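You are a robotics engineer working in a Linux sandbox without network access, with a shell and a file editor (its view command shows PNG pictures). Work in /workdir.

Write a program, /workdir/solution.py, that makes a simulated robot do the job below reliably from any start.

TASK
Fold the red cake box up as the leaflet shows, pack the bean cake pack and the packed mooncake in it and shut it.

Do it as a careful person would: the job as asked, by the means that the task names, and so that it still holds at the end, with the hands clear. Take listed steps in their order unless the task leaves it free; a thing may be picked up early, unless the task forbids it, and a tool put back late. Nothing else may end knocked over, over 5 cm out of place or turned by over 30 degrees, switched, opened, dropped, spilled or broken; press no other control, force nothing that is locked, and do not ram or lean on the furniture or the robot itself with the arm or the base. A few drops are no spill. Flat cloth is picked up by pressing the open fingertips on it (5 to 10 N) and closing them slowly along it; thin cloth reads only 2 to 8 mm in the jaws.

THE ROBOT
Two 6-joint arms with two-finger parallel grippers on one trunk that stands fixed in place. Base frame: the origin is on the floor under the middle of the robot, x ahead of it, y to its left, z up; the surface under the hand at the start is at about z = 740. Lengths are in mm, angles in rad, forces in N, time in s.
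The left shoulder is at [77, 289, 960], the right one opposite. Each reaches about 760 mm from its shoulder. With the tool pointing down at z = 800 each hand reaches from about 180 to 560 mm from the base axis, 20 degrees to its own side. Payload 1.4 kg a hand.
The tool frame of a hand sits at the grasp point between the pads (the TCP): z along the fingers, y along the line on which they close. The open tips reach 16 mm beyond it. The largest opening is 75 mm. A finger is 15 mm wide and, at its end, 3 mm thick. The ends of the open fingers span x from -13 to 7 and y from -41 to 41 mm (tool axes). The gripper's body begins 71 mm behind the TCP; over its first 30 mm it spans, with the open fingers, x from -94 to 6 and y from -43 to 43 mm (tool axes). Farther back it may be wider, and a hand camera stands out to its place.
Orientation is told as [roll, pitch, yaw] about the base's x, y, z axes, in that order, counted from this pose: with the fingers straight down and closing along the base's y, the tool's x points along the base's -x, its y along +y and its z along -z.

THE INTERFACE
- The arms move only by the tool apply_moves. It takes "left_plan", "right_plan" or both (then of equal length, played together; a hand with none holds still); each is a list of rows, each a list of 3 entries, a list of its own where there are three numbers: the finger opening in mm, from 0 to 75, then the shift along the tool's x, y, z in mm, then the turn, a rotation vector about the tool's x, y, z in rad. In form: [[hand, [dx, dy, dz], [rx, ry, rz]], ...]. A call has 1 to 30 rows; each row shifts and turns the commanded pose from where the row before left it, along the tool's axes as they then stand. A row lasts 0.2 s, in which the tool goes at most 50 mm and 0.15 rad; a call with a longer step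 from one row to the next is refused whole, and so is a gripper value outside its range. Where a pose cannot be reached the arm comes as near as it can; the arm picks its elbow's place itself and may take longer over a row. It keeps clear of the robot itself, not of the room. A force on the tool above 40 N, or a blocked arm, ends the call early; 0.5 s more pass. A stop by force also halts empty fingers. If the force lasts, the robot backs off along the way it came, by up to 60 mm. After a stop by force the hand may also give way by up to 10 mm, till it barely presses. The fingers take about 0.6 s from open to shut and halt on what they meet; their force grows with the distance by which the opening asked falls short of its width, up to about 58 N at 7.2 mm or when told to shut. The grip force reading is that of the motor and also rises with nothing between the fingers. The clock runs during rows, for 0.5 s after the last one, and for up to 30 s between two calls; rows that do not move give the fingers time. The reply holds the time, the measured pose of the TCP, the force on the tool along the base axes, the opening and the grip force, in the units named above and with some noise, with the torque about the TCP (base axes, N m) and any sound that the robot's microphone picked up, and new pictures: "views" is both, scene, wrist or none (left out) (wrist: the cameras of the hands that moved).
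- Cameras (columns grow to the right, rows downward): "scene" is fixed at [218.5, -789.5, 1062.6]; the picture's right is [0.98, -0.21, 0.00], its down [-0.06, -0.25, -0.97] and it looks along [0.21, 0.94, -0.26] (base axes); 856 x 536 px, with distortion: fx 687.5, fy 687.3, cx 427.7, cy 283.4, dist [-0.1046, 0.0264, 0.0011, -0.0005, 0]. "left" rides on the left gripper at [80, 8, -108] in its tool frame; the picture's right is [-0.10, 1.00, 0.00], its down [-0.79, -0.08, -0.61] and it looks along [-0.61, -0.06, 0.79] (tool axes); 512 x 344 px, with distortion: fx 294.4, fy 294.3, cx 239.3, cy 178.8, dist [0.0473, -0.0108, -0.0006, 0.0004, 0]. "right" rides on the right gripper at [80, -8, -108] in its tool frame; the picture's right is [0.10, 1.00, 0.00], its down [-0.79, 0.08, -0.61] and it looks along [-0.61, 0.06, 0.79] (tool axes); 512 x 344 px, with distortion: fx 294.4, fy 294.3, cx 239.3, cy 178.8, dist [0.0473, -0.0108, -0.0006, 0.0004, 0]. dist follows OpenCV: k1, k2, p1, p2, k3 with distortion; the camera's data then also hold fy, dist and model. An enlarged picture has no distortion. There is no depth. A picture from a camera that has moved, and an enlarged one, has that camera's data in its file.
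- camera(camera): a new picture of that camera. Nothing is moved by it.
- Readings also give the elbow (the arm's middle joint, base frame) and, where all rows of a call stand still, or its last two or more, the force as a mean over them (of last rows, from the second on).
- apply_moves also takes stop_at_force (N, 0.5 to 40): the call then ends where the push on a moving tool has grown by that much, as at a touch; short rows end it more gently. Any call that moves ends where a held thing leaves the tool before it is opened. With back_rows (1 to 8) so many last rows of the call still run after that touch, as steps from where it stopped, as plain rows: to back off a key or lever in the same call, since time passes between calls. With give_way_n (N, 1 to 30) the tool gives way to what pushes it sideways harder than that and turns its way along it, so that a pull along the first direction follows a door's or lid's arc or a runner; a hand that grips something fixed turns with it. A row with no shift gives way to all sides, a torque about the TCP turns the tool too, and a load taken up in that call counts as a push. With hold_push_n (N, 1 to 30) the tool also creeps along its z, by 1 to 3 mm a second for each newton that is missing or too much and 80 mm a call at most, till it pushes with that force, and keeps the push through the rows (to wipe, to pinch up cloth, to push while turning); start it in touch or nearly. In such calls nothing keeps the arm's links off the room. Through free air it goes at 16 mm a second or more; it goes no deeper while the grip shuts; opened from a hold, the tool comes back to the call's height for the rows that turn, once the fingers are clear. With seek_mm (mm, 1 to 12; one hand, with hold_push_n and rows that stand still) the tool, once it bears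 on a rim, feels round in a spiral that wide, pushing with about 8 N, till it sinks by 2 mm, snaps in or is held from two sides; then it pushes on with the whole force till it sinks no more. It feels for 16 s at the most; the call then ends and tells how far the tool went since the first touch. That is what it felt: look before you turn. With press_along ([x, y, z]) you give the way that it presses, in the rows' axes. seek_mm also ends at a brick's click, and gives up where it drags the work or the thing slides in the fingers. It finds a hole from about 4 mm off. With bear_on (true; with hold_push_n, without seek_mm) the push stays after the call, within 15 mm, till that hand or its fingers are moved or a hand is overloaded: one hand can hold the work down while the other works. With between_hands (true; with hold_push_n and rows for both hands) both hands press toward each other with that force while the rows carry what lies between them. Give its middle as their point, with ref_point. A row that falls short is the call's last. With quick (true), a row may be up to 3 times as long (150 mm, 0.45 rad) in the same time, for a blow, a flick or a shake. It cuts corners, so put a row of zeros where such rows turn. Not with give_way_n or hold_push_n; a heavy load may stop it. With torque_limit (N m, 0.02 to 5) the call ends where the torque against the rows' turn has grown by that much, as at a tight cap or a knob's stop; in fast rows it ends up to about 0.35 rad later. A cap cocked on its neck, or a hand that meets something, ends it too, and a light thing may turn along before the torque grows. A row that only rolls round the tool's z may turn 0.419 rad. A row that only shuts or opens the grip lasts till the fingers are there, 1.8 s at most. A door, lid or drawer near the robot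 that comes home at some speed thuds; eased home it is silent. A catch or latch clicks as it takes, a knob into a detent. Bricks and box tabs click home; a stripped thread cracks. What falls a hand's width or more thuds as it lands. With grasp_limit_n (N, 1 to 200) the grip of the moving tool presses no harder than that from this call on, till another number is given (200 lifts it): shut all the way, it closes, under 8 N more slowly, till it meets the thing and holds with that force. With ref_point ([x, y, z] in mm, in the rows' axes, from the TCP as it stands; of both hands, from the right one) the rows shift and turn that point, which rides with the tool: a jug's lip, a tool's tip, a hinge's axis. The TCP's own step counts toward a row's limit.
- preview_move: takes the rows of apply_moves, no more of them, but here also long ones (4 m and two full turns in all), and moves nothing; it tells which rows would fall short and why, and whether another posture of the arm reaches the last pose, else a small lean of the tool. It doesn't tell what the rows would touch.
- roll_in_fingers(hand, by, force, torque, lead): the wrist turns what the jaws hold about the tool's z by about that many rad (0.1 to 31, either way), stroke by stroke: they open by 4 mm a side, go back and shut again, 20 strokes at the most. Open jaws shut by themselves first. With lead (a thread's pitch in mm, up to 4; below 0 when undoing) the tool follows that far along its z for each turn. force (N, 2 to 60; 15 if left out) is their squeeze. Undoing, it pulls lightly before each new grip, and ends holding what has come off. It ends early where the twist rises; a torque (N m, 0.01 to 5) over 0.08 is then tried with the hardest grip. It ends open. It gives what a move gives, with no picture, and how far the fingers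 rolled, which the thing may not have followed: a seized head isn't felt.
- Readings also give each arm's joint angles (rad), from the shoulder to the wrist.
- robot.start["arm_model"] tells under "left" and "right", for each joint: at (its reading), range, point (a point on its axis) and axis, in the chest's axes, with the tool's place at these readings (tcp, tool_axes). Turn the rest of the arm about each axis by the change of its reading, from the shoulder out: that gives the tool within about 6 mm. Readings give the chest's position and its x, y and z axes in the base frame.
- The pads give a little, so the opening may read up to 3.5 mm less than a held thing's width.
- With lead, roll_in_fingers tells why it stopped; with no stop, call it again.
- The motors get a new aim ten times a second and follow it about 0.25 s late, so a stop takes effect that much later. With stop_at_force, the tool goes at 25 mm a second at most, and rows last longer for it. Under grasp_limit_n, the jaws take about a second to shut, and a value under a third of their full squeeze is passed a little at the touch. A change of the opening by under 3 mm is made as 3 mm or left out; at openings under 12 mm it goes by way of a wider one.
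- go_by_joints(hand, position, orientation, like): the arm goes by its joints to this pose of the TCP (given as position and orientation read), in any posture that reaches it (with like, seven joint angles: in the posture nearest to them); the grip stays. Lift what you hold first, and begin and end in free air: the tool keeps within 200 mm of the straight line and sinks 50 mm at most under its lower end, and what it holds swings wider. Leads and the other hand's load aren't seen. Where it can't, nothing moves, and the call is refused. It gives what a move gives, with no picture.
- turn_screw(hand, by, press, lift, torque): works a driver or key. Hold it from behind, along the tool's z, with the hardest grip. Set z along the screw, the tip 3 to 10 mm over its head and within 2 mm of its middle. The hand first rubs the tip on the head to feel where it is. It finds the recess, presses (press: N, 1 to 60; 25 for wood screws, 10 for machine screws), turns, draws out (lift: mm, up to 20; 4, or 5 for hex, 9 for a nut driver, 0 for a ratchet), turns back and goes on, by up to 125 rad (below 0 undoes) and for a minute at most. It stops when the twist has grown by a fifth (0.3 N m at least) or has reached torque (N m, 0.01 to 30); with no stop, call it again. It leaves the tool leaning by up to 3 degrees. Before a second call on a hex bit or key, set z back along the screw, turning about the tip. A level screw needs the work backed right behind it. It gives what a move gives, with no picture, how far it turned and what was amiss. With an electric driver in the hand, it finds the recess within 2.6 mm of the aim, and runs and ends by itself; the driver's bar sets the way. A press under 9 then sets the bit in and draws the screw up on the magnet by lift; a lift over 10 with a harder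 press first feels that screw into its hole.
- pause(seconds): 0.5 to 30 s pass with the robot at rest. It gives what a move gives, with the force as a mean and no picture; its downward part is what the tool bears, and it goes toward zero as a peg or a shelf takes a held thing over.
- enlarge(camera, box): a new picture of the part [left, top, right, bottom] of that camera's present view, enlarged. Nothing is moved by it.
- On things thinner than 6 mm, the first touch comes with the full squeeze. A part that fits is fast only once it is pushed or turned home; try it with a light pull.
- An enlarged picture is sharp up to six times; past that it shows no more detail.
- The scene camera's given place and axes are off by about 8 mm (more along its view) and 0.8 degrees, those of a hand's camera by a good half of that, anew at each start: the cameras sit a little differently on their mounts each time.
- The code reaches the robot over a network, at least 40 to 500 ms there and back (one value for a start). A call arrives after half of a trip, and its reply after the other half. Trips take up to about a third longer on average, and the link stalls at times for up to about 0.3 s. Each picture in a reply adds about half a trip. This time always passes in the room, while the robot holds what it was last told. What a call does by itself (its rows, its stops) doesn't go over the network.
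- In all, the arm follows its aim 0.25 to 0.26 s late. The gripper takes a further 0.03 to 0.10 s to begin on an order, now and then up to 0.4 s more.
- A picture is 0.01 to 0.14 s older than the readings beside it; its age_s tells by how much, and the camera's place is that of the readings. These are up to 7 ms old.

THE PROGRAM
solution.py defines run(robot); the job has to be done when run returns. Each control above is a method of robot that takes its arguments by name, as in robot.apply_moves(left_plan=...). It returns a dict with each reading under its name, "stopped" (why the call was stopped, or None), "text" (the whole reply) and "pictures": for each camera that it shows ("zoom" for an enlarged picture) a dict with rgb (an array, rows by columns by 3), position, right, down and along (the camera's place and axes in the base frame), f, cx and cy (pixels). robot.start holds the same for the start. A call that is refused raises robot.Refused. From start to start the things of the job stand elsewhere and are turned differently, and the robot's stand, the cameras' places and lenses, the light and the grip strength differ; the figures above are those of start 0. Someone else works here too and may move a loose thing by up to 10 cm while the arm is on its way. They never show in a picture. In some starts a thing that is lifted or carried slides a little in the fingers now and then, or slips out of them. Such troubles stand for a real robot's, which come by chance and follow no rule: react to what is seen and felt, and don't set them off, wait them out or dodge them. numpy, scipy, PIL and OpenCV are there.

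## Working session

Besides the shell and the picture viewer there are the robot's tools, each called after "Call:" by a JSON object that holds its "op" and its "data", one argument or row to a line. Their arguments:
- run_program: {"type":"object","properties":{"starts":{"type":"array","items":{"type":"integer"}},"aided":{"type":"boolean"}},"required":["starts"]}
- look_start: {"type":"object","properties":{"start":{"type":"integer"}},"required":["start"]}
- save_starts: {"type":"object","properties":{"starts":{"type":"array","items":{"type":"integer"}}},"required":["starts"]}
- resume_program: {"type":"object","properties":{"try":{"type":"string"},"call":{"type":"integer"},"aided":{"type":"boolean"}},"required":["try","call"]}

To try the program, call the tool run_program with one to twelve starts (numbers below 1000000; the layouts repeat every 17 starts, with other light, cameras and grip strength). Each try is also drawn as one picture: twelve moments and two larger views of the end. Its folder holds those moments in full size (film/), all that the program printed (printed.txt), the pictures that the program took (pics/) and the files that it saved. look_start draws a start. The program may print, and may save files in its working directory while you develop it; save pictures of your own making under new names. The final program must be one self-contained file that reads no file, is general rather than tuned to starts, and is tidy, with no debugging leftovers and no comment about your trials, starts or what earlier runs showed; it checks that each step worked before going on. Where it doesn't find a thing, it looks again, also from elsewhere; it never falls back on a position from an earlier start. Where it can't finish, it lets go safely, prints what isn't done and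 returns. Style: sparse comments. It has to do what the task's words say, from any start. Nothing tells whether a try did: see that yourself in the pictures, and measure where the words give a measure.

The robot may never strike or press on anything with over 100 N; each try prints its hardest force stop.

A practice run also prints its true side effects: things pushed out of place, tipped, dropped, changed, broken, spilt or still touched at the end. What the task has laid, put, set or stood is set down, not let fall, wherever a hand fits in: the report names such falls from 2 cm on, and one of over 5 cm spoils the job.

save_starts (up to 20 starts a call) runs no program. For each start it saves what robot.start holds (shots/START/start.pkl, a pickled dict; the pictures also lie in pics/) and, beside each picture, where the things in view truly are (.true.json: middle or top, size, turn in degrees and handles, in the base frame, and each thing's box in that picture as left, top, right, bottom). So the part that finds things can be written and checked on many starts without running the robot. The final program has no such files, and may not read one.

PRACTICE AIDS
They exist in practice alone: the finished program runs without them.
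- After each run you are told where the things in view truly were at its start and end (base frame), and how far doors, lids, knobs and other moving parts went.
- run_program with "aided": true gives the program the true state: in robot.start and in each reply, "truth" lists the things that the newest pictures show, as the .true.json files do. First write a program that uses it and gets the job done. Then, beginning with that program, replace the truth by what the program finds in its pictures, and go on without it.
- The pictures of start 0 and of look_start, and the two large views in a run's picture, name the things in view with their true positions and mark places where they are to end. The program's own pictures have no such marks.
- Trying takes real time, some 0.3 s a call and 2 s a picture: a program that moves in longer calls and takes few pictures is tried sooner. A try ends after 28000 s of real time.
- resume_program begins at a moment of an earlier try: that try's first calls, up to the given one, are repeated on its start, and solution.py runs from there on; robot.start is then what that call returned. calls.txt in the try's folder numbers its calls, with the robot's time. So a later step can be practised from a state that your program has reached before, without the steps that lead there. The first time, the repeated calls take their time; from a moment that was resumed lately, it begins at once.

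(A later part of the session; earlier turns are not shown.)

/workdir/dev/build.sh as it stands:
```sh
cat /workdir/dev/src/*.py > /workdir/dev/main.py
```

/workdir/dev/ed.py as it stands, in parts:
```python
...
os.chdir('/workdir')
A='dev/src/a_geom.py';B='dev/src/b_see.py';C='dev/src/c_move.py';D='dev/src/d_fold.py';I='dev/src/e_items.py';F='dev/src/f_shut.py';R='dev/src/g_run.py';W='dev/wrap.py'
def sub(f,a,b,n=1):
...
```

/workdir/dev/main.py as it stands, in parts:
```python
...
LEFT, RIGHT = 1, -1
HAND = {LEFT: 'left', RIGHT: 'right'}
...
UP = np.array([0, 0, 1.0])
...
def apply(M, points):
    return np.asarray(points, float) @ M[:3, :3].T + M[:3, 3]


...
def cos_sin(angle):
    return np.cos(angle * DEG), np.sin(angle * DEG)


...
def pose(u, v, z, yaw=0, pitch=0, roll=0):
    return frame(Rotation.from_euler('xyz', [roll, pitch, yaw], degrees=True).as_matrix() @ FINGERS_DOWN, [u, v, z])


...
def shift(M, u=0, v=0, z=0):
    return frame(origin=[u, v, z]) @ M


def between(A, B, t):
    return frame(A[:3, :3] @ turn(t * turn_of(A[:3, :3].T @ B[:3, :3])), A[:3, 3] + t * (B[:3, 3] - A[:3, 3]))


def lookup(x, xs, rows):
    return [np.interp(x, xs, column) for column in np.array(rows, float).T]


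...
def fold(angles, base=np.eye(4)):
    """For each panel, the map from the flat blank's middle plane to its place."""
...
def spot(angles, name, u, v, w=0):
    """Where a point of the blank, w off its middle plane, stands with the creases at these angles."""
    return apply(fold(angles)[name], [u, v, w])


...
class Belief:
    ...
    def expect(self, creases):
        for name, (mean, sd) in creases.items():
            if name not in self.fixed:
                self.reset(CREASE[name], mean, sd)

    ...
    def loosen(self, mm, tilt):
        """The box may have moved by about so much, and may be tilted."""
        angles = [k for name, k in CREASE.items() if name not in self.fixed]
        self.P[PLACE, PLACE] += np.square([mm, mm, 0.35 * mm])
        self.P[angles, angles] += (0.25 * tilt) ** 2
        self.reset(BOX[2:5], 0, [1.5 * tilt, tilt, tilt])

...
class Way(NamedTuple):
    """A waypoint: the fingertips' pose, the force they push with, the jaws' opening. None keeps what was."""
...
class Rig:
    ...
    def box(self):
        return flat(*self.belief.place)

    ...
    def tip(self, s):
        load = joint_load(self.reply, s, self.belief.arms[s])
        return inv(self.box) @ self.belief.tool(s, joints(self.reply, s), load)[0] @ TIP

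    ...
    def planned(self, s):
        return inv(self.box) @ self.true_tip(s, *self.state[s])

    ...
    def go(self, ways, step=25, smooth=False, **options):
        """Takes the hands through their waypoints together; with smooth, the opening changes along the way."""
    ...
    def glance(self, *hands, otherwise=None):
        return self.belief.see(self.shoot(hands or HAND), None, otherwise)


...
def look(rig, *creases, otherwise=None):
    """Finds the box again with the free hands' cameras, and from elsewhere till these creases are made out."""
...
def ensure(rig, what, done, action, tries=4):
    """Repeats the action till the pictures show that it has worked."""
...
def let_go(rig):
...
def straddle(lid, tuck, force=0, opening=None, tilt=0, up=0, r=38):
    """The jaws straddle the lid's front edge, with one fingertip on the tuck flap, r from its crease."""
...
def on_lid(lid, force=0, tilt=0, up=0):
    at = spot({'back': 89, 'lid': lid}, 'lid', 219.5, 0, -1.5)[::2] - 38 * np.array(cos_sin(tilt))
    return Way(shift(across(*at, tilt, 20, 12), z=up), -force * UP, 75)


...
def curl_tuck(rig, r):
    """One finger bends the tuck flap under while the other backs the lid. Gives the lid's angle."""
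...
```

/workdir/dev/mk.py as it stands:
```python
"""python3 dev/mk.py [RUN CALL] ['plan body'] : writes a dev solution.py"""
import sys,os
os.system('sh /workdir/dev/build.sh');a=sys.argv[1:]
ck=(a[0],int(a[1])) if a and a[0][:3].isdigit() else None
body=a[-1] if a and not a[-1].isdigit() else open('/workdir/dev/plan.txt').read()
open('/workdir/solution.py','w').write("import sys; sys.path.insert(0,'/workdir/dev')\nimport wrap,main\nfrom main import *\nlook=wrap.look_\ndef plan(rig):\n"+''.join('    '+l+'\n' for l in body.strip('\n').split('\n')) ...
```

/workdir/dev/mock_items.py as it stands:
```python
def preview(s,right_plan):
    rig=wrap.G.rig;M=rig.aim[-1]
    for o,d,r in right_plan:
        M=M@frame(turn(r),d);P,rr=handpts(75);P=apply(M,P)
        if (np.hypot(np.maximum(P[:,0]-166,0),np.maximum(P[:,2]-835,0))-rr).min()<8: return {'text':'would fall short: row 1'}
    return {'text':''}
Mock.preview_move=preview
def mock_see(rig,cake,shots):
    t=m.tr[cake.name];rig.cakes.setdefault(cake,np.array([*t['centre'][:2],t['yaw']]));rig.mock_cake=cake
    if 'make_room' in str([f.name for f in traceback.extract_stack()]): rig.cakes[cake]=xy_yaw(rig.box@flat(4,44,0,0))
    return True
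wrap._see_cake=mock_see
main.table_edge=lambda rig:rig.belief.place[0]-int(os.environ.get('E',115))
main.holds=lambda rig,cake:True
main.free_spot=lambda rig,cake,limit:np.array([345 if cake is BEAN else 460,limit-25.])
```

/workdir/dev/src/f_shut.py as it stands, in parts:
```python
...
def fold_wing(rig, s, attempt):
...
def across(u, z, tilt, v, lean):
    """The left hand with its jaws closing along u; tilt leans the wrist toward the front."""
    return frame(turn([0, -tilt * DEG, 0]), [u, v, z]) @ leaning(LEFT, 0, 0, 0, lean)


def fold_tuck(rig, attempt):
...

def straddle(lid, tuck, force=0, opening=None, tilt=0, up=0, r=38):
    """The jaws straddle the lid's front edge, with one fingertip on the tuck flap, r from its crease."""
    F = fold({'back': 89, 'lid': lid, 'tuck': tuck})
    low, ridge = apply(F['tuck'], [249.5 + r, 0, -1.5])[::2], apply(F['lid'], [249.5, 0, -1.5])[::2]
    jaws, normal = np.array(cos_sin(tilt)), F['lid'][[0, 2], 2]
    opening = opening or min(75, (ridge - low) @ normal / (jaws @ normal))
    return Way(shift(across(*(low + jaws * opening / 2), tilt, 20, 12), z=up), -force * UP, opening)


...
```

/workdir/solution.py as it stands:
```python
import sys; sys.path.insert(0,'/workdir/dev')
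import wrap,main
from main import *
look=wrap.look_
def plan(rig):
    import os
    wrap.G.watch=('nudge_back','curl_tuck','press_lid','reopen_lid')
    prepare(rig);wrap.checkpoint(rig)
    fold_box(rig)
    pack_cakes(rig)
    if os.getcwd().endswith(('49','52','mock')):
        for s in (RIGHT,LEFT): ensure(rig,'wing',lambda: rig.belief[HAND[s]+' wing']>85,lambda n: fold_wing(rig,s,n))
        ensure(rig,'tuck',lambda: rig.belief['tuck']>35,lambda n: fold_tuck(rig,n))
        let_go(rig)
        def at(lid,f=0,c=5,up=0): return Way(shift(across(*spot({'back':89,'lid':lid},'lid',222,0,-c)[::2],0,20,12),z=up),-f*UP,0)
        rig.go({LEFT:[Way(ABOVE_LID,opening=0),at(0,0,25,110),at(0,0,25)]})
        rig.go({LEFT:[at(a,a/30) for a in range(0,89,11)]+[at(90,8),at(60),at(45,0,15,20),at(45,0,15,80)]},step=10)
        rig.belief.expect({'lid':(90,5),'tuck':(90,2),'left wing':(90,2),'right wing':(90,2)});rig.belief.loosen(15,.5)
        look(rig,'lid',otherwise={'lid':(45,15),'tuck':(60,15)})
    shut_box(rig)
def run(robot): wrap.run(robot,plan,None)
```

```bash
cd /workdir; for n in 47 51 55 59 50 61 52 49; do echo == $n; awk '/fold_tuck>look/{f=1} f' runs/108_start$n/log.txt | grep -v reopen | sed -E 's/ (lfe|lbe|rfe|rbe|lout|rout|ltop|rtop|linn|rinn|front|back):[-0-9~?()]+//g; s/ bean.*//' | cut -c1-150 | awk '{print} /press_lid>look/{exit}'; grep -E "curl_tuck|press_lid" runs/108_start$n/moves.txt | grep -v look | head -10 | cut -c1-170; done
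```

```text
== 47
427 fold_tuck>look lr  704/883 [392  63   0] d[-2  6  1] tuck:42 lwin:91 rwin:89(86) 4s
428    w crease_tuck>curl_tuck tuck:44 lid:-4 lwin:88 rwin:86 red [394, 57, 741]y-91t0
429    w crease_tuck>curl_tuck tuck:46 lid:-4 lwin:88 rwin:86 red [394, 57, 741]y-91t0
430 crease_tuck>curl_tuck>glance l  247/294 [399  65   1] d[5 8 2] lid:-1(-4) tuck:42(46) lwin:91 rwin:89(86) 0s
431    w crease_tuck>curl_tuck tuck:133 lid:21 lwin:88 rwin:86 red [395, 57, 741]y-91t0
436 crease_tuck>look lr  772/978 [393  63   0] d[-2  6  1] lid:4(0) tuck:64 lwin:91 rwin:89(86) 5s
437    w close_lid>curl_tuck tuck:66 lwin:88 rwin:86 red [395, 57, 741]y-91t0
438    w close_lid>curl_tuck tuck:66 lwin:88 rwin:86 red [395, 57, 741]y-91t0
439 close_lid>curl_tuck>glance l  194/240 [398  63  -0] d[3 6 1] lid:4(0) tuck:64 lwin:91 rwin:89(86) 0s
440    w close_lid>curl_tuck tuck:138 lid:19 lwin:88 rwin:86 red [394, 57, 741]y-91t0
441    w close_lid>press_lid lid:86 tuck:59 lwin:89 rwin:89 red [379, 57, 741]y-91t0
442    w close_lid>press_lid tuck:63 lid:50 lwin:88 rwin:88 red [377, 57, 741]y-90t0
445 close_lid>press_lid>look lr  601/753 [376  64   2] d[-1  7  2] lid:53(50) tuck:60(63) lwin:90 rwin:90 6s
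428 crease_tuck>curl_tuck l[ 75.  18. 274.] w[ 77.  19. 274.] F[ 4.6 -2.2  3.5] o74.3
429 crease_tuck>curl_tuck l[ 75.  22. 240.] w[ 79.  20. 240.] F[ 1.2  0.1 -0.7] o74.3
431 crease_tuck>curl_tuck l[ 10.  21. 146.] w[ 17.  20. 140.] F[-1.2  0.2 -5. ] o33.4
437 close_lid>curl_tuck l[ 53.  19. 257.] w[ 56.  19. 257.] F[ 3.  -2.4  2.2] o74.6
438 close_lid>curl_tuck l[ 57.  20. 224.] w[ 58.  20. 224.] F[ 0.3 -0.   0.3] o74.6
440 close_lid>curl_tuck l[ 15.  20. 148.] w[ 16.  20. 142.] F[-1.1  2.2 -4.6] o30.4
441 close_lid>press_lid l[-59.  18.  74.] w[-65.  20.  73.] F[  0.3   0.6 -12.3] o75.0
442 close_lid>press_lid l[-65.  22. 152.] w[-66.  20. 153.] F[-0.1  0.2  1.9] o75.0
== 51
411 fold_tuck>look lr  587/805 [395  65   1] d[-7  1  1] tuck:42 lwin:88(90) rwin:94(88) 3s
412    w crease_tuck>curl_tuck tuck:44 lwin:90 rwin:88 red [402, 64, 741]y-90t0
413    w crease_tuck>curl_tuck tuck:44 lwin:90 rwin:88 red [402, 64, 741]y-90t0
414 crease_tuck>curl_tuck>glance l  210/258 [397  67   1] d[-5  3  1] tuck:43 lwin:88(90) rwin:94(88) 0s
415    w crease_tuck>curl_tuck tuck:128 lid:27 lwin:90 rwin:88 red [404, 65, 741]y-91t0
420 crease_tuck>look lr  701/942 [397  65   0] d[-7  1  1] lid:10(6) tuck:65 lwin:87(90) rwin:94(88) 4s
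421    w close_lid>curl_tuck tuck:66 lid:6 lwin:90 rwin:88 red [404, 64, 741]y-91t0
422    w close_lid>curl_tuck tuck:66 lid:6 lwin:90 rwin:88 red [404, 64, 741]y-91t0
423 close_lid>curl_tuck>glance l  139/206 [399  64  -0] d[-5 -0  1] lid:10(6) tuck:66 lwin:87(90) rwin:94(88) 0s
424    w close_lid>curl_tuck tuck:134 lid:21 lwin:90 rwin:88 red [403, 64, 741]y-91t0
425    w close_lid>press_lid lid:86 tuck:55 lwin:90 rwin:89 red [389, 64, 741]y-89t0
426    w close_lid>press_lid tuck:61 lid:50 lwin:90 rwin:88 red [388, 64, 741]y-89t0
429 close_lid>press_lid>look lr  444/642 [383  64   2] d[-5  0  1] lid:53(50) tuck:58 lwin:90 rwin:90 16s
412 crease_tuck>curl_tuck l[ 68.  19. 272.] w[ 70.  20. 273.] F[ 4.6 -2.   2.1] o75.0
413 crease_tuck>curl_tuck l[ 67.  24. 236.] w[ 70.  20. 239.] F[ 2.8 -0.9  1.9] o75.0
415 crease_tuck>curl_tuck l[  8.  22. 143.] w[ 16.  20. 140.] F[-1.5  1.8 -3.7] o33.6
421 close_lid>curl_tuck l[ 44.  19. 253.] w[ 44.  20. 252.] F[-0.1 -1.3  1.5] o75.0
422 close_lid>curl_tuck l[ 44.  21. 220.] w[ 44.  20. 218.] F[-0.1  0.4 -0.2] o75.0
424 close_lid>curl_tuck l[ 14.  21. 148.] w[ 16.  20. 142.] F[-2.1  1.1 -3.9] o31.2
425 close_lid>press_lid l[-63.  19.  73.] w[-65.  20.  73.] F[  2.1  -1.2 -11.1] o74.8
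426 close_lid>press_lid l[-65.  23. 153.] w[-66.  20. 153.] F[0.5 0.1 1.4] o74.8
== 55
494 fold_tuck>look lr  606/813 [398  74  -0] d[-13   1  -0] tuck:43 lwin:97(90) rwin:97(91) 5s
495    w crease_tuck>curl_tuck tuck:43 lwin:90 rwin:91 red [411, 73, 741]y-90t0
496    w crease_tuck>curl_tuck tuck:43 lwin:90 rwin:91 red [411, 73, 741]y-90t0
497 crease_tuck>curl_tuck>glance l  238/281 [404  74  -0] d[-7  1 -0] tuck:43 lwin:97(90) rwin:97(91) 0s
498    w crease_tuck>curl_tuck tuck:136 lid:18 lwin:90 rwin:91 red [411, 73, 741]y-90t0
503 crease_tuck>look lr  689/916 [399  72  -0] d[-12  -1  -0] lid:7(4) tuck:58 lwin:97(90) rwin:97(91) 5s
504    w crease_tuck>curl_tuck tuck:59 lid:4 lwin:90 rwin:91 red [411, 73, 741]y-90t0
505    w crease_tuck>curl_tuck tuck:59 lid:4 lwin:90 rwin:91 red [411, 73, 741]y-90t0
506 crease_tuck>curl_tuck>glance l  180/223 [404  72  -0] d[-7 -1 -0] lid:7(4) tuck:58 lwin:97(90) rwin:97(91) 0s
507    w crease_tuck>curl_tuck tuck:140 lid:17 lwin:90 rwin:91 red [410, 73, 741]y-90t0
512 crease_tuck>look lr  681/914 [398  72  -0] d[-12  -1  -0] lid:7(4) tuck:62 lwin:97(90) rwin:96(91) 4s
513    w close_lid>curl_tuck tuck:63 lid:4 lwin:90 rwin:91 red [410, 73, 741]y-90t0
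514    w close_lid>curl_tuck tuck:63 lid:4 lwin:90 rwin:91 red [410, 73, 741]y-90t0
515 close_lid>curl_tuck>glance l  131/212 [401  74  -0] d[-9  1 -0] lid:7(4) tuck:62 lwin:97(90) rwin:96(91) 0s
516    w close_lid>curl_tuck tuck:140 lid:17 lwin:90 rwin:91 red [408, 73, 741]y-89t0
517    w close_lid>press_lid lid:86 tuck:60 lwin:90 rwin:91 red [393, 71, 741]y-89t0
518    w close_lid>press_lid tuck:66 lid:49 lwin:90 rwin:91 red [390, 71, 741]y-88t0
521 close_lid>press_lid>look lr  491/700 [377  71   2] d[-13   0  -0] lid:52(49) tuck:63(66) lwin:90 rwin:90 6s
495 crease_tuck>curl_tuck l[ 70.  20. 270.] w[ 72.  21. 273.] F[ 4.8 -2.9  2.8] o74.7
496 crease_tuck>curl_tuck l[ 70.  21. 239.] w[ 72.  20. 239.] F[-0.3  0.7 -0.8] o74.7
498 crease_tuck>curl_tuck l[ 15.  22. 144.] w[ 17.  20. 140.] F[-0.6  0.3 -4.6] o32.9
504 crease_tuck>curl_tuck l[ 48.  20. 260.] w[ 49.  21. 261.] F[ 3.8 -2.   2.5] o74.7
505 crease_tuck>curl_tuck l[ 48.  21. 226.] w[ 49.  20. 227.] F[-1.2  1.5 -0.5] o74.7
507 crease_tuck>curl_tuck l[ 17.  19. 140.] w[ 17.  20. 138.] F[-1.1  1.  -4.5] o33.7
513 close_lid>curl_tuck l[ 51.  21. 253.] w[ 52.  21. 256.] F[ 2.4 -2.4  2.1] o74.7
514 close_lid>curl_tuck l[ 51.  21. 222.] w[ 52.  20. 222.] F[ 2.5 -1.2  1.1] o74.7
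516 close_lid>curl_tuck l[ 18.  21. 146.] w[ 16.  20. 142.] F[-1.6  1.5 -3.9] o30.3
517 close_lid>press_lid l[-60.  17.  73.] w[-65.  20.  73.] F[ -0.3  -0.2 -11.9] o75.1
== 59
465 fold_tuck>look lr  550/760 [399  66   3] d[-12  -0  -0] tuck:44 lwin:90 rwin:99(93) 5s
466    w crease_tuck>curl_tuck tuck:44 lwin:91 rwin:93 red [411, 66, 741]y-87t0
467    w crease_tuck>curl_tuck tuck:44 lwin:91 rwin:93 red [411, 66, 741]y-87t0
468 crease_tuck>curl_tuck>glance l  231/275 [406  68   2] d[-5  2 -1] tuck:45 lwin:90 rwin:99(93) 0s
469    w crease_tuck>curl_tuck tuck:129 lid:23 lwin:91 rwin:93 red [411, 66, 741]y-87t0
474 crease_tuck>look lr  603/843 [400  64   3] d[-11  -2   0] lid:9 tuck:69 lwin:89 rwin:99(93) 6s
475    w close_lid>curl_tuck tuck:67 lid:7 lwin:91 rwin:93 red [411, 66, 741]y-87t0
476    w close_lid>curl_tuck tuck:67 lid:7 lwin:91 rwin:93 red [411, 66, 741]y-87t0
477 close_lid>curl_tuck>glance l  148/222 [403  65   3] d[-8 -1 -0] lid:9 tuck:69 lwin:89 rwin:99(93) 0s
478    w close_lid>curl_tuck tuck:135 lid:20 lwin:91 rwin:93 red [409, 65, 741]y-87t0
479    w close_lid>press_lid lid:86 tuck:58 lwin:91 rwin:93 red [395, 64, 741]y-86t0
480    w close_lid>press_lid tuck:62 lid:50 lwin:91 rwin:93 red [394, 64, 741]y-85t0
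483 close_lid>press_lid>look lr  395/607 [384  64   5] d[-10  -0  -0] lid:53(50) tuck:63 lwin:90 rwin:90(93) 14s
466 crease_tuck>curl_tuck l[ 68.  22. 270.] w[ 70.  20. 272.] F[ 3.9 -3.4  2.3] o75.0
467 crease_tuck>curl_tuck l[ 67.  22. 236.] w[ 70.  20. 238.] F[0.6 0.3 0.2] o75.0
469 crease_tuck>curl_tuck l[  8.  22. 146.] w[ 17.  20. 140.] F[-1.1  0.8 -5. ] o33.7
475 close_lid>curl_tuck l[ 44.  22. 248.] w[ 45.  21. 249.] F[-1.9  0.3 -0.4] o74.8
476 close_lid>curl_tuck l[ 47.  21. 219.] w[ 46.  20. 216.] F[-1.2  0.8 -0.7] o74.8
478 close_lid>curl_tuck l[ 14.  21. 148.] w[ 16.  20. 142.] F[-3.5  2.2 -5.1] o30.8
479 close_lid>press_lid l[-62.  18.  74.] w[-65.  20.  73.] F[  0.5  -0.6 -11.2] o75.0
480 close_lid>press_lid l[-66.  23. 152.] w[-66.  19. 153.] F[-0.3 -0.1  2.2] o75.0
== 50
501 fold_tuck>look lr  507/702 [404  71   1] d[-18  -9  -2] tuck:43 lwin:98(89) rwin:84(91) 4s
502    w crease_tuck>curl_tuck tuck:43 lwin:89 rwin:91 red [422, 80, 741]y-87t0
503    w crease_tuck>curl_tuck tuck:43 lwin:89 rwin:91 red [422, 80, 741]y-87t0
504 crease_tuck>curl_tuck>glance l  252/289 [407  71   0] d[-15  -9  -3] tuck:43 lwin:98(89) rwin:84(91) 0s
505    w crease_tuck>curl_tuck tuck:147 lid:23 lwin:89 rwin:91 red [420, 79, 741]y-87t0
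510 crease_tuck>look lr  554/724 [402  69   1] d[-18 -10  -2] lid:9(6) tuck:73 lwin:98(89) rwin:84(91) 5s
516 fold_wing>hold_box>look lr  240/417 [400  71   1] d[-19  -8  -2] lid:9(6) tuck:73 lwin:98(89) rwin:84(91) 2s
523 fold_wing>look lr  228/445 [400  68   1] d[-19 -11  -2] tuck:73 lwin:98(89) rwin:84~9(97) 12s
526 fold_wing>look lr  261/471 [401  68   1] d[-18 -10  -2] tuck:74? lwin:98(89) rwin:79~7(97) 1s
529 fold_wing>look lr NO 196/399 [401  68   1] d[-18 -10  -2] tuck:74? lwin:98(89) rwin:79~7(97) 1s
532 fold_wing>look lr NO 174/338 [401  68   1] d[-18 -10  -2] tuck:74? lwin:98(89) rwin:79~7(97) 1s
540 fold_wing>look lr  261/427 [399  67   2] d[-21 -12  -2] lid:-3 tuck:74? lwin:98(89) rwin:100~4 10s
546 let_go>look lr  585/774 [402  65   1] d[-19 -12  -2] lid:-3 tuck:74 lwin:97(89) rwin:97 0s
547    w close_lid>curl_tuck tuck:73 lid:-4 lwin:89 rwin:100 red [421, 77, 741]y-87t0
548    w close_lid>curl_tuck tuck:73 lid:-4 lwin:89 rwin:100 red [421, 77, 741]y-87t0
549 close_lid>curl_tuck>glance l  114/169 [406  68   1] d[-15  -9  -2] lid:-3 tuck:74 lwin:97(89) rwin:97 0s
550    w close_lid>curl_tuck tuck:115 lid:26 lwin:89 rwin:99 red [425, 78, 741]y-87t0
551    w close_lid>press_lid tuck:88 lid:91 lwin:89 rwin:99 red [420, 78, 741]y-82t0
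552    w close_lid>press_lid lid:91 tuck:88 lwin:89 rwin:99 red [420, 78, 741]y-82t0
555 close_lid>press_lid>look lr  513/679 [400  67   6] d[-20 -11  -2] lid:86(91) tuck:90 lwin:90~2 rwin:90~2(99) 7s
502 crease_tuck>curl_tuck l[ 69.  19. 269.] w[ 71.  20. 273.] F[ 5.7 -1.9  3.2] o74.5
503 crease_tuck>curl_tuck l[ 66.  25. 235.] w[ 70.  20. 239.] F[ 2.4 -0.7  0.9] o74.5
505 crease_tuck>curl_tuck l[ 11.  22. 143.] w[ 16.  20. 140.] F[ 0.1 -1.3 -4. ] o24.8
547 close_lid>curl_tuck l[ 72.  21. 254.] w[ 73.  20. 256.] F[ 4.  -3.5  2.6] o74.5
548 close_lid>curl_tuck l[ 69.  24. 217.] w[ 72.  20. 222.] F[ 3.2 -1.9  2.5] o74.5
550 close_lid>curl_tuck l[  6.  23. 153.] w[ 16.  20. 142.] F[ 0.2  0.9 -7.6] o33.0
551 close_lid>press_lid l[-63.  22.  68.] w[-65.  20.  73.] F[ -0.6   1.2 -11. ] o75.0
552 close_lid>press_lid l[-63.  27. 151.] w[-65.  20. 153.] F[-0.6 -0.6  1.3] o75.0
== 61
447 fold_tuck>look lr  496/663 [393  71   2] d[-16   6   1] lid:-3? tuck:46 lwin:105(98) rwin:94(90) 4s
448    w crease_tuck>curl_tuck tuck:44 lid:-4 lwin:98 rwin:90 red [409, 65, 741]y-89t0
449    w crease_tuck>curl_tuck tuck:44 lid:-4 lwin:98 rwin:90 red [409, 65, 741]y-89t0
450 crease_tuck>curl_tuck>glance l  162/198 [396  70   1] d[-13   5   0] lid:-3 tuck:46 lwin:104(98) rwin:94(90) 0s
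451    !! crease_tuck>curl_tuck None stopped in row 19 (left hand): the held thing left the tool; the commanded pose is now the measured one []
451    w crease_tuck>curl_tuck tuck:115 lid:26 lwin:98 rwin:90 red [413, 66, 742]y-90t0
452    w crease_tuck>curl_tuck tuck:115 lid:27 lwin:98 rwin:90 red [413, 66, 741]y-90t0
459 crease_tuck>look lr  597/799 [399  72   2] d[-14   6   2] lid:15(11) tuck:63 lwin:105(98) rwin:94(90) 5s
460    w close_lid>curl_tuck tuck:64 lid:11 lwin:98 rwin:90 red [413, 66, 741]y-90t0
461    w close_lid>curl_tuck tuck:64 lid:11 lwin:98 rwin:90 red [413, 66, 741]y-90t0
462 close_lid>curl_tuck>glance l  133/193 [400  70   2] d[-13   4   2] lid:15(11) tuck:63 lwin:105(98) rwin:94(90) 0s
463    w close_lid>curl_tuck tuck:115 lid:30 lwin:98 rwin:90 red [420, 67, 741]y-91t0
464    w close_lid>press_lid tuck:88 lid:91 lwin:98 rwin:90 red [409, 67, 741]y-84t0
465    w close_lid>press_lid lid:91 tuck:88 lwin:98 rwin:90 red [409, 67, 741]y-84t0
468 close_lid>press_lid>look lr  535/705 [394  70   7] d[-15   3   1] lid:86(91) tuck:90 lwin:90~2(98) rwin:90~2 10s
448 crease_tuck>curl_tuck l[ 90.  13. 273.] w[ 81.  20. 274.] F[ 5.6 -2.5  4.1] o74.8
449 crease_tuck>curl_tuck l[ 98.  13. 238.] w[ 81.  20. 239.] F[ 5.3 -3.4  2.7] o74.8
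452 crease_tuck>curl_tuck l[  7.  18. 152.] w[ 17.  20. 140.] F[ 0.5  1.3 -9. ] o33.6
460 close_lid>curl_tuck l[ 33.  19. 248.] w[ 35.  21. 248.] F[ 2.9 -2.3  2.2] o75.0
461 close_lid>curl_tuck l[ 35.  20. 216.] w[ 34.  20. 214.] F[ 2.8 -1.7  1.3] o75.0
463 close_lid>curl_tuck l[  7.  20. 152.] w[ 16.  20. 142.] F[-0.7  1.5 -7.1] o32.0
464 close_lid>press_lid l[-64.  21.  68.] w[-65.  20.  73.] F[  1.5  -1.  -10.5] o75.0
465 close_lid>press_lid l[-67.  23. 151.] w[-66.  21. 153.] F[ 1.  -0.5  2. ] o75.0
== 52
431 fold_tuck>look lr  732/926 [396  68   1] d[ -1 -10  -1] tuck:43 lwin:97(90) rwin:84(91) 4s
437 look lr  543/791 [301  69   4] d[ 0 -6 -2] lid:13(10) tuck:63~12(42) lwin:90 rwin:90 16s
438    w close_lid>curl_tuck tuck:42 lid:10 lwin:90 rwin:90 red [301, 75, 741]y-84t0
439    w close_lid>curl_tuck tuck:45 lid:11 lwin:90 rwin:90 red [301, 75, 741]y-84t0
440 close_lid>curl_tuck>glance l  134/191 [302  70   5] d[ 1 -5 -1] lid:14(11) tuck:44 lwin:90 rwin:90 1s
441    w close_lid>curl_tuck tuck:130 lid:26 lwin:90 rwin:90 red [303, 75, 741]y-85t0
442    w close_lid>press_lid tuck:88 lid:91 lwin:90 rwin:90 red [290, 75, 741]y-80t0
443    w close_lid>press_lid lid:91 tuck:88 lwin:90 rwin:90 red [290, 75, 741]y-80t0
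446 close_lid>press_lid>look lr  748/960 [290  68   9] d[-0 -7 -1] lid:85(91) tuck:88 lwin:90~2 rwin:90~2 6s
438 close_lid>curl_tuck l[ 34.  20. 247.] w[ 36.  20. 248.] F[-0.7  0.6 -0.8] o74.9
439 close_lid>curl_tuck l[ 36.  22. 216.] w[ 37.  20. 216.] F[ 1.7 -0.2 -0.1] o74.9
441 close_lid>curl_tuck l[ 11.  22. 147.] w[ 16.  20. 143.] F[-0.9  0.6 -4.4] o29.4
442 close_lid>press_lid l[-62.  22.  68.] w[-65.  20.  73.] F[ 0.8 -0.3 -9.2] o75.0
443 close_lid>press_lid l[-65.  23. 153.] w[-65.  19. 153.] F[ 1.9 -0.4  1.3] o75.0
== 49
484 fold_tuck>look lr  592/750 [393  61  -1] d[ -3 -11  -1] tuck:43 lwin:97(90) rwin:96(90) 3s
490 look lr  481/666 [296  61   2] d[-2 -9 -1] lid:13(9) tuck:48~3(45) lwin:90 rwin:90 14s
491    w crease_tuck>curl_tuck tuck:45 lid:9 rwin:90 lwin:90 red [298, 70, 741]y-87t0
492    w crease_tuck>curl_tuck tuck:45 lid:9 lwin:90 rwin:90 red [298, 70, 741]y-87t0
493 crease_tuck>curl_tuck>glance l  154/205 [296  60   2] d[ -2 -10  -1] lid:12(9) tuck:45 lwin:90 rwin:90 0s
494    w crease_tuck>curl_tuck tuck:132 lid:26 lwin:90 rwin:90 red [300, 70, 741]y-87t0
499 crease_tuck>look lr  670/848 [298  62   2] d[-2 -8 -0] lid:13(9) tuck:67 lwin:90 rwin:90 4s
500    w close_lid>curl_tuck tuck:68 lid:9 lwin:90 rwin:90 red [300, 70, 741]y-88t0
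501    w close_lid>curl_tuck tuck:68 lid:9 lwin:90 rwin:90 red [300, 70, 741]y-88t0
502 close_lid>curl_tuck>glance l  148/202 [299  60   2] d[ -1 -10  -0] lid:12(9) tuck:67 lwin:90 rwin:90 0s
503    w close_lid>curl_tuck tuck:134 lid:21 lwin:90 rwin:90 red [300, 70, 741]y-88t0
504    w close_lid>press_lid lid:86 tuck:56 lwin:90 rwin:90 red [283, 69, 741]y-83t0
505    w close_lid>press_lid tuck:62 lid:50 lwin:90 rwin:90 red [283, 69, 741]y-83t0
508 close_lid>press_lid>look lr  500/639 [281  61   6] d[-2 -8 -1] lid:53(50) tuck:58~2(62) lwin:90~2 rwin:90 7s
491 crease_tuck>curl_tuck l[ 39.  20. 259.] w[ 40.  20. 261.] F[ 1.9 -2.   2.1] o75.0
492 crease_tuck>curl_tuck l[ 40.  21. 227.] w[ 41.  20. 228.] F[ 1.6 -0.5  1.4] o75.0
494 crease_tuck>curl_tuck l[ 10.  23. 142.] w[ 16.  20. 140.] F[-2.1  1.1 -5.1] o32.8
500 close_lid>curl_tuck l[ 34.  20. 244.] w[ 37.  20. 247.] F[-0.2  0.3  0.5] o75.0
501 close_lid>curl_tuck l[ 37.  22. 213.] w[ 38.  20. 214.] F[ 1.5 -1.1  1.3] o75.0
503 close_lid>curl_tuck l[ 14.  22. 147.] w[ 16.  20. 143.] F[-1.7  1.5 -5.4] o31.2
504 close_lid>press_lid l[-63.  20.  74.] w[-65.  20.  73.] F[  0.3  -0.6 -12.3] o74.8
505 close_lid>press_lid l[-64.  21. 153.] w[-65.  19. 153.] F[-1.   1.   1.1] o74.8
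```

```bash
cd /workdir; ls dev dev/src; ls runs/107_start40 | grep -v -E "^(see_|ck_|cake_)" ; grep -E "close_lid|shut" runs/107_start40/moves.txt | grep -v look | cut -c1-170; grep -E "close_lid" runs/107_start40/log.txt | cut -c1-200
```

```text
dev:
__pycache__
base0.py
base1.py
base2.py
boxm.py
build.sh
cakeeval.py
cakeview.py
cam0.py
crop.py
dbg.py
ed.py
exp_lid.py
exp_lift.py
exp_main.py
fit_outline.py
kin.py
lg.sh
main.py
mk.py
mock.py
mock2.py
mock_items.py
mv.py
orient.py
plan.txt
plan_provoke.txt
replay.py
sheet.py
side.sh
src
st_a1.pkl
st_a2.pkl
st_b1.pkl
st_b2.pkl
st_b3.pkl
st_b4.pkl
st_b5.pkl
st_b6.pkl
st_b7.pkl
st_b8.pkl
st_c10.pkl
st_c11.pkl
st_c12.pkl
st_c13.pkl
st_c14.pkl
st_c15.pkl
st_c16.pkl
st_c17.pkl
st_c17b.pkl
st_c18.pkl
st_c19.pkl
st_c20.pkl
st_c21.pkl
st_c22.pkl
st_c5.pkl
st_c6.pkl
st_c7.pkl
st_c8.pkl
st_c9.pkl
st_c9b.pkl
st_d0.pkl
st_d3.pkl
st_e1.pkl
steps.py
steps_078.py
steps_old.py
vis0.py
wrap.py

dev/src:
a_geom.py
b_see.py
c_move.py
d_fold.py
e_items.py
f_shut.py
g_run.py
belief0.pkl
calls.txt
film
film.png
log.txt
moves.txt
pics
printed.txt
solution.py
table.pkl
430 close_lid l[ 73.  23. 231.] w[ 75.  20. 232.] F[ 4.3 -3.1  1.3] o74.8
431 close_lid l[  8.  21. 149.] w[ 16.  20. 143.] F[-0.9  0.2 -4.2] o30.8
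433 close_lid l[-65.  20.  68.] w[-65.  20.  73.] F[-1.  -0.1 -8. ] o75.0
434 close_lid l[-65.  21. 152.] w[-66.  20. 153.] F[-0.1 -0.   1.8] o75.0
430    w close_lid tuck:43 lwin:90 rwin:91 ltop:94 back:89 linn:86 rinn:87 red [404, 67, 741]y-90t0 bean[408, 104, 753]y-1t0 pack[404, 42, 754]y1t0
431    w close_lid tuck:125 lid:26 lwin:90 ltop:94 rwin:91 linn:86 back:91 front:90 rinn:87 red [405, 68, 741]y-90t0 bean[408, 104, 753]y-1t0 pack[405, 42, 754]y0t0
432 close_lid>glance r  265/359 [401  67  -0] d[-4 -1 -0] front:90 back:89 lid:29 tuck:126~3 lfe:90? lbe:90 lwin:87~2(90) lout:90 ltop:92 linn:87 rfe:90? rbe:90? rwin:97(91) rout:90 rtop:92 rinn:87 2s
433    w close_lid lid:91 tuck:88 front:89 ltop:94 lwin:90 linn:86 back:91 rwin:90 rinn:87 red [390, 69, 741]y-84t0 bean[389, 105, 753]y4t0 pack[392, 42, 754]y7t0
434    w close_lid lid:91 ltop:94 front:89 tuck:88 lwin:90 linn:86 rwin:90 back:91 rinn:87 red [390, 69, 741]y-84t0 bean[389, 105, 753]y4t0 pack[392, 42, 754]y7t0
437 close_lid>look lr  624/836 [386  66   7] d[-4 -3  1] front:90 back:89 lid:85(91) tuck:95(88) lfe:90? lbe:90? lwin:90~2 lout:90 ltop:92 linn:87 rfe:90? rbe:90 rwin:90~2 rout:90 rtop:92 rinn:87 6s
```

```bash
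cd /workdir; cat > dev/exp_close.txt <<'E'
def tell(t): wrap.tell(rig,t)
def steps(name,ways):
    for k,w in enumerate(ways): rig.go({LEFT:w},step=8,smooth=True);tell(f'{name}{k}')
def done():
    rig.go({LEFT:[on_lid(90),on_lid(90,up=80)]})
    rig.belief.expect({'lid':(90,5),'tuck':(90,2),'left wing':(90,2),'right wing':(90,2)});rig.belief.loosen(15,.5)
    look(rig,'lid',otherwise={'lid':(45,15),'tuck':(60,15)})
lid=curl_tuck(rig,39);tell('curled')
steps('old',[straddle(a,t,3,tilt=k) for a,t,k in ((35,138,3),(45,138,12),(55,138,20),(62,134,24),(68,124,24))])
A,B=straddle(68,124,3,tilt=24),on_lid(71,2,8)
steps('rel',[Way(between(A.pose,B.pose,t),-2.5*UP,A.opening+t*(75-A.opening)) for t in (.25,.5,1)]+[on_lid(80,3),on_lid(88,3),on_lid(90,10)])
done()
if rig.belief['lid']<62:
    l,t=rig.belief['lid']-2,rig.belief['tuck']
    rig.go({LEFT:[Way(ABOVE_LID,opening=75),straddle(l,t,0,75,10,45,42)]});rig.go({LEFT:[straddle(l,t,0,75,10,18,42),Way()]},step=8);tell('hover')
    steps('new',[straddle(l,t,0,75,10,0,42),straddle(l+1,78,1.5,75,10,0,42),straddle(l+2,95,2,75,10,0,42),straddle(l+3,115,2,58,14,0,40),straddle(l+5,134,3,None,20,0,38)]
      +[straddle(a,t,f,tilt=24,r=r) for a,t,f,r in ((62,134,3,38),(68,126,4,33),(73,119,4,26),(77,114,4,21))]+[on_lid(79,3,10),on_lid(88,3),on_lid(90,10)])
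    done()
E
python3 dev/mk.py 108_start47 436 "$(cat dev/exp_close.txt)"; ls runs/108_start47/ck_04*; sed -n '430,440p' runs/108_start47/calls.txt | cut -c1-150
```

```text
runs/108_start47/ck_0400.pkl
runs/108_start47/ck_0406.pkl
runs/108_start47/ck_0413.pkl
runs/108_start47/ck_0419.pkl
runs/108_start47/ck_0427.pkl
runs/108_start47/ck_0436.pkl
runs/108_start47/ck_0445.pkl
runs/108_start47/ck_0455.pkl
runs/108_start47/ck_0465.pkl
runs/108_start47/ck_0475.pkl
runs/108_start47/ck_0490.pkl
430 860.3 s camera
431 865.4 s apply_moves
432 868.1 s apply_moves
433 870.3 s apply_moves
434 871.9 s apply_moves
435 872.0 s camera
436 872.1 s camera
437 879.6 s apply_moves
438 881.5 s apply_moves
439 881.6 s camera
440 885.6 s apply_moves
```

Call:
{"op": "resume_program", "data": {
  "try": "108_start47",
  "call": 436,
  "aided": true
}}

```text
start 47: the program ran to its end; ended at 937 s after 65 calls; force stops 0; side effects: none; picture: runs/109_start47/film.png
truly, at the start (base frame, mm): red cake box middle [431.0, 265.0, 741.0], turned -81.0 degrees; bean cake pack middle [468.0, -48.0, 750.0], turned -32.0 degrees; red cake box inside top [435.0, 266.0, 743.0], turned -81.0 degrees; packed mooncake middle [363.0, -38.0, 751.0], turned -28.0 degrees; red cake box front wall middle [337.0, 250.0, 741.0], turned to 0.0 degrees (shut 90.0, open 0.0); yellow t-shirt middle [577.0, -406.0, 766.0], its own corners (two of the hem, then the upper outer ends) [[595.0, -414.0, 741.0], [561.0, -356.0, 741.0], [539.0, -319.0, 745.0], [643.0, -479.0, 741.0]], the middle of its top edge [576.0, -291.0, 741.0], 24% lying open; red cake box right front ear middle [356.0, 139.0, 741.0], turned to -0.0 degrees (shut 90.0, open 0.0); red cake box left front ear middle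 [320.0, 361.0, 741.0], turned to -0.0 degrees (shut 90.0, open 0.0); red cake box right outer wall middle [451.0, 144.0, 741.0], turned to 0.0 degrees (shut 90.0, open 0.0); red cake box left outer wall middle [411.0, 386.0, 741.0], turned to 0.0 degrees (shut 90.0, open 0.0); red cake box right wall top middle [457.0, 107.0, 741.0], turned to 0.0 degrees (shut 90.0, open 0.0); red cake box left wall top middle [405.0, 423.0, 741.0], turned to 0.0 degrees (shut 90.0, open 0.0); red cake box back wall middle [525.0, 281.0, 741.0], turned to -0.0 degrees (shut 90.0, open 0.0); red cake box right inner wall middle [463.0, 71.0, 741.0], turned to 0.0 degrees (shut 90.0, open 0.0); red cake box right back ear middle [542.0, 169.0, 741.0], turned to 0.0 degrees (shut 90.0, open 0.0); red cake box left inner wall middle [399.0, 459.0, 741.0], turned to 0.0 degrees (shut 90.0, open 0.0)
truly, at the end (base frame, mm): red cake box left wall top middle [347.0, 145.0, 809.0], turned to 93.4 degrees (shut 90.0, open 0.0); red cake box right wall top middle [363.0, -25.0, 809.0], turned to 92.8 degrees (shut 90.0, open 0.0); red cake box left outer wall middle [347.0, 148.0, 776.0], turned to 89.6 degrees (shut 90.0, open 0.0); red cake box left lid wing middle [348.0, 137.0, 782.0], turned to 89.1 degrees (shut 90.0, open 0.0); red cake box left inner wall middle [347.0, 141.0, 776.0], turned to 86.0 degrees (shut 90.0, open 0.0); red cake box right outer wall middle [363.0, -28.0, 776.0], turned to 89.6 degrees (shut 90.0, open 0.0); red cake box right lid wing middle [363.0, -17.0, 782.0], turned to 89.1 degrees (shut 90.0, open 0.0); red cake box right inner wall middle [363.0, -21.0, 776.0], turned to 86.6 degrees (shut 90.0, open 0.0); red cake box lid middle [355.0, 60.0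, 807.0], turned to 91.1 degrees (shut 90.0, open 0.0); red cake box front wall middle [293.0, 54.0, 775.0], turned to 89.2 degrees (shut 90.0, open 0.0); red cake box tuck flap middle [296.0, 54.0, 774.0], turned to 88.5 degrees (shut 90.0, open 0.0); red cake box back wall middle [416.0, 66.0, 776.0], turned to 91.1 degrees (shut 90.0, open 0.0); yellow t-shirt middle [577.0, -406.0, 766.0], its own corners (two of the hem, then the upper outer ends) [[595.0, -414.0, 741.0], [561.0, -356.0, 741.0], [539.0, -319.0, 745.0], [643.0, -479.0, 741.0]], the middle of its top edge [576.0, -291.0, 741.0], 24% lying open
truly, parts that move: red cake box front wall turns from 90 (shut) to 0 (open) degrees: 0 at the start, 0 to 156.2 on the way, 89.2 at the end; red cake box right front ear turns from 90 (shut) to 0 (open) degrees: -0 at the start, -59.3 to 172 on the way, 89.6 at the end; red cake box left front ear turns from 90 (shut) to 0 (open) degrees: -0 at the start, -59.3 to 172 on the way, 89.6 at the end; red cake box right outer wall turns from 90 (shut) to 0 (open) degrees: 0 at the start, 0 to 90.4 on the way, 89.6 at the end; red cake box left outer wall turns from 90 (shut) to 0 (open) degrees: 0 at the start, 0 to 90.4 on the way, 89.6 at the end; red cake box right wall top turns from 90 (shut) to 0 (open) degrees: 0 at the start, 0 to 98.2 on the way, 92.8 at the end; red cake box left wall top turns from 90 (shut) to 0 (open) degrees: 0 at the start, 0 to 98.4 on the way, 93.4 at the end; red cake box back wall turns from 90 (shut) to 0 (open) degrees: -0 at the start, -0 to 151 on the way, 91.1 at the end
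calls 501 t 936.8 real 146
```

```bash
cd /workdir; sed -E 's/ (lfe|lbe|rfe|rbe|lout|rout|ltop|rtop|linn|rinn|front|back):[-0-9~?()]+//g; s/ [lr]win:[0-9]+//g' runs/109_start47/log.txt | cut -c1-190; cat runs/109_start47/printed.txt
```

```text
439 curl_tuck>glance l  195/243 [398  64   0] d[3 7 1] lid:4(0) tuck:64(86) 0s
441 curled [394.0, 57.0, 741.0] -91.0 0 tuck:140 lid:18 l[ 16.  22. 146.] w[ 16.  20. 142.] F[-2.4  1.6 -4.4] o30.4
443 old0 [393.0, 57.0, 741.0] -91.0 0 tuck:142 lid:25 l[  8.  22. 137.] w[  5.  21. 132.] F[-2.   0.3 -3.6] o31.0
445 old1 [393.0, 57.0, 741.0] -91.0 0 tuck:143 lid:36 l[ -3.  22. 125.] w[ -5.  21. 120.] F[-0.8  1.1 -3.9] o31.7
447 old2 [393.0, 57.0, 741.0] -91.0 0 tuck:144 lid:46 l[-11.  23. 113.] w[-12.  21. 108.] F[-1.   0.2 -3.9] o32.5
449 old3 [393.0, 57.0, 741.0] -91.0 0 tuck:141 lid:52 l[-15.  22. 102.] w[-16.  21.  98.] F[-1.6  0.9 -1.6] o37.7
451 old4 [393.0, 56.0, 741.0] -91.0 0 tuck:135 lid:59 l[-18.  22.  91.] w[-21.  20.  88.] F[ 0.3  0.3 -5.2] o45.0
453 rel0 [387.0, 56.0, 741.0] -91.0 0 tuck:126 lid:57 l[-26.  21.  92.] w[-31.  20.  90.] F[ 0.9 -1.7 -1.4] o54.8
455 rel1 [381.0, 55.0, 741.0] -90.0 0 tuck:121 lid:56 l[-35.  20.  92.] w[-40.  20.  93.] F[-0.1  0.3 -0.9] o61.6
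457 rel2 [369.0, 56.0, 741.0] -90.0 0 tuck:103 lid:54 l[-52.  21.  97.] w[-59.  21.  97.] F[ 0.6 -1.7 -0.8] o75.0
459 rel3 [369.0, 56.0, 741.0] -90.0 0 lid:70 tuck:85 l[-59.  20.  90.] w[-63.  20.  89.] F[ 1.  -1.2 -2.8] o75.0
461 rel4 [369.0, 56.0, 741.0] -90.0 0 lid:82 tuck:76 l[-63.  20.  79.] w[-65.  20.  76.] F[ 0.9 -0.7 -5.2] o74.9
463 rel5 [369.0, 56.0, 741.0] -90.0 0 lid:86 tuck:63 l[-64.  20.  75.] w[-65.  20.  73.] F[  2.5  -1.4 -11.6] o74.9
467 look lr  642/780 [368  62   2] d[-1  6  1] lid:53(50) tuck:68(71) 6s
470 hover [369.0, 56.0, 741.0] -89.0 0 tuck:71 lid:50 l[-29.  19. 155.] w[-30.  20. 154.] F[-0.3 -0.7 -0.7] o75.0
472 new0 [369.0, 56.0, 741.0] -89.0 0 tuck:71 lid:50 l[-30.  19. 136.] w[-29.  20. 136.] F[ 0.  0. -1.] o75.0
474 new1 [369.0, 56.0, 741.0] -89.0 0 tuck:76 lid:51 l[-30.  22. 124.] w[-27.  20. 127.] F[-0.7  0.3 -1.7] o75.0
476 new2 [369.0, 56.0, 741.0] -89.0 0 tuck:88 lid:53 l[-26.  22. 112.] w[-19.  20. 116.] F[ 1.2 -0.2 -0.1] o75.0
478 new3 [374.0, 57.0, 741.0] -90.0 0 tuck:97 lid:58 l[-23.  23. 105.] w[-14.  20. 110.] F[-1.2  0.8  0. ] o58.0
480 new4 [372.0, 57.0, 741.0] -90.0 0 tuck:130 lid:62 l[-20.  23. 103.] w[-14.  20. 107.] F[-2.1  1.8 -1.1] o34.1
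482 new5 [372.0, 57.0, 741.0] -90.0 0 tuck:124 lid:66 l[-23.  23.  95.] w[-16.  20.  98.] F[-0.5  0.7 -1.6] o37.5
484 new6 [372.0, 58.0, 741.0] -90.0 0 tuck:123 lid:69 l[-26.  24.  90.] w[-23.  21.  92.] F[-1.4  1.6 -1. ] o38.1
486 new7 [368.0, 58.0, 741.0] -90.0 0 tuck:122 lid:72 l[-32.  24.  87.] w[-31.  21.  88.] F[-1.8 -0.8 -0.6] o37.6
487    !!  None stopped in row 1 (left hand): the held thing left the tool; the commanded pose is now the measured one []
489 new8 [365.0, 57.0, 741.0] -89.0 0 tuck:129 lid:74 l[-35.  22.  84.] w[-35.  21.  85.] F[-0.5 -0.5 -1. ] o33.4
491 new9 [355.0, 60.0, 741.0] -85.0 0 tuck:100 lid:78 l[-63.  24.  79.] w[-62.  21.  83.] F[ 1.  -1.5  0.1] o74.9
493 new10 [355.0, 60.0, 741.0] -85.0 0 tuck:92 lid:87 l[-65.  24.  74.] w[-65.  20.  77.] F[ 0.9 -1.8 -1.8] o74.9
495 new11 [355.0, 60.0, 741.0] -85.0 0 tuck:88 lid:91 l[-65.  23.  69.] w[-65.  20.  73.] F[  1.1  -0.2 -11.5] o74.8
501 look lr  699/858 [352  65   7] d[-3  5  2] lid:85(91) tuck:89~2~2 6s
calls 501 t 936.8 real 146
```

```bash
cd /workdir; cp dev/src/f_shut.py dev/f_shut_108.py; python3 - <<'E'
p='dev/src/f_shut.py';s=open(p).read()
i=s.index('def straddle(')
s=s[:i]+'''def straddle(lid, tuck, force=0, opening=None, r=38, up=0, tilt=0):
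    """The jaws straddle the lid's front edge, with one fingertip on the tuck flap, r from its crease."""
    F, tilt = fold({'back': 89, 'lid': lid, 'tuck': tuck}), np.interp(lid + tuck, [163, 204], [tilt, 33])
    low, ridge = apply(F['tuck'], [249.5 + r, 0, -1.5])[::2], apply(F['lid'], [249.5, 0, -1.5])[::2]
    jaws, normal = np.array(cos_sin(tilt)), F['lid'][[0, 2], 2]
    opening = opening or min(75, (ridge - low) @ normal / (jaws @ normal))
    return Way(shift(across(*(low + jaws * opening / 2), tilt, 20, 12), z=up), force, opening)


def on_lid(lid, press=0, opening=75, tilt=-5, up=0):
    """The rear fingertip keeps to one spot of the lid, since sliding it would drag the box."""
    at = spot({'back': 89, 'lid': lid}, 'lid', 201, 0, -1.5)[::2] - opening / 2 * np.array(cos_sin(tilt))
    return Way(shift(across(*at, tilt, 20, 12), z=up), -press * UP, opening)


ABOVE_LID = pose(-20, 150, 290, -70, -15)


def curl_tuck(rig, r):
    """One finger bends the tuck flap under while the other backs the lid. Gives the lid's angle."""
    def over(up, tilt=0):
        return straddle(rig.belief['lid'], rig.belief['tuck'], 0, 75, r, up, tilt).pose

    rig.go({LEFT: [Way(ABOVE_LID, opening=75), over(45, 10)]})
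    rig.go({LEFT: [over(18), Way()]}, step=8)
    lag = (rig.planned(LEFT) - rig.tip(LEFT))[0, 3]
    rig.belief.loosen(5, 0.3)
    rig.glance(LEFT)
    lid, tuck = rig.belief['lid'], rig.belief['tuck']
    push = np.array(lookup(lid, [15, 50], [(0, 0, -3), (1, 0, -0.5)]))
    ways = [straddle(max(lid - 1, least), max(tuck, angle), share * push, opening, r)
            for least, angle, share, opening in ((8, 75, 0.7, 75), (14, 95, 1, 75), (20, 115, 1, 58), (25, 138, 1, None))]
    rig.go({LEFT: [shift(over(12), lag), shift(over(0), lag)] + ways}, step=8, smooth=True)
    return max(lid, 25)


def crease_tuck(rig, attempt):
    """A tuck flap that has been curled once lies nearly level and bends softly."""
    lid = curl_tuck(rig, 42 + 2 * attempt)
    rig.go({LEFT: [straddle(lid - 5, 110, 0, 62), straddle(lid - 10, 85, 0, 75), straddle(lid - 12, 70, 0, 75, up=25)]}, step=10, smooth=True)
    rig.go({LEFT: [straddle(lid - 12, 70, 0, 75, up=70), ABOVE_LID]})
    rig.belief.expect({'lid': (lid - 10, 10), 'tuck': (62, 15)})
    rig.belief.loosen(10, 0.5)
    look(rig, 'tuck', 'lid')


def press_lid(rig, ways):
    rig.go({LEFT: ways + [on_lid(88, 4), on_lid(90, 12)]}, step=8, smooth=True)
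    rig.go({LEFT: [on_lid(90), on_lid(90, up=80)]})
    rig.belief.expect({'lid': (90, 5), 'tuck': (90, 2), 'left wing': (90, 2), 'right wing': (90, 2)})
    rig.belief.loosen(15, 0.5)
    look(rig, 'lid', otherwise={'lid': (45, 15), 'tuck': (60, 15)})


def close_lid(rig):
    """The curled tuck flap passes behind the front wall, then the rear finger alone brings the lid down."""
    lid = curl_tuck(rig, 39)
    ways = [straddle(angle, tuck, -4 * UP, None, r)
            for angle, tuck, r in ((35, 138, 38), (45, 138, 38), (60, 136, 38), (70, 132, 37), (76, 128, 36)) if angle > lid]
    press_lid(rig, ways + [on_lid(77, 4, 49, 12), on_lid(80, 4)])


def shut_box(rig):
    belief = rig.belief

    def attempt(number):
        lid, least = belief['lid'], 78 if number else 85
        if lid > 62:
            rig.go({LEFT: [Way(ABOVE_LID, opening=75), on_lid(lid, up=40)]})
            return press_lid(rig, [on_lid(lid, 1)])
        if lid < 33:
            for s in (RIGHT, LEFT):
                ensure(rig, f'folding the {HAND[s]} wing', lambda: belief[HAND[s] + ' wing'] > least, lambda n: fold_wing(rig, s, n))
            ensure(rig, 'bending the tuck flap', lambda: belief['tuck'] > 35, lambda n: fold_tuck(rig, n))
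        let_go(rig)
        close_lid(rig) if belief['tuck'] > 59 or lid > 33 else crease_tuck(rig, min(number, 3))

    ensure(rig, 'shutting the lid', lambda: belief['lid'] > 80, attempt, 8)


'''
open(p,'w').write(s)
E
cat > dev/exp_close.txt <<'E'
OFF=np.array([DU,0,DZ])
_a=main.across
main.across=lambda *a: shift(_a(*a),*OFF)
_p=main.press_lid
def press(rig,ways):
    wrap.tell(rig,'curled')
    for k,w in enumerate(ways): rig.go({LEFT:w},step=8,smooth=True);wrap.tell(rig,f'w{k}')
    _p(rig,[])
main.press_lid=press
shut_box(rig)
E
python3 dev/mk.py 108_start47 436 "$(sed 's/DU/0/;s/DZ/0/' dev/exp_close.txt)"; C=1 timeout 200 python3 dev/mock2.py 3 2>&1 | tail -5
```

```text
== start 3 [412.0, 86.0, 741.0]
FAIL ['plan:15', 'shut_box:1792', 'ensure:880', 'attempt:1790', 'close_lid:1774', 'press:11', 'tell:94', 'f:19'] AttributeError("'Mock' object has no attribute 'camera'")
!! curl_tuck:1738 | l lean 8, l miss 17
!! curl_tuck:1739 | l lean 8, l miss 17
!! curl_tuck:1747 | l lean 8, l miss 16
```

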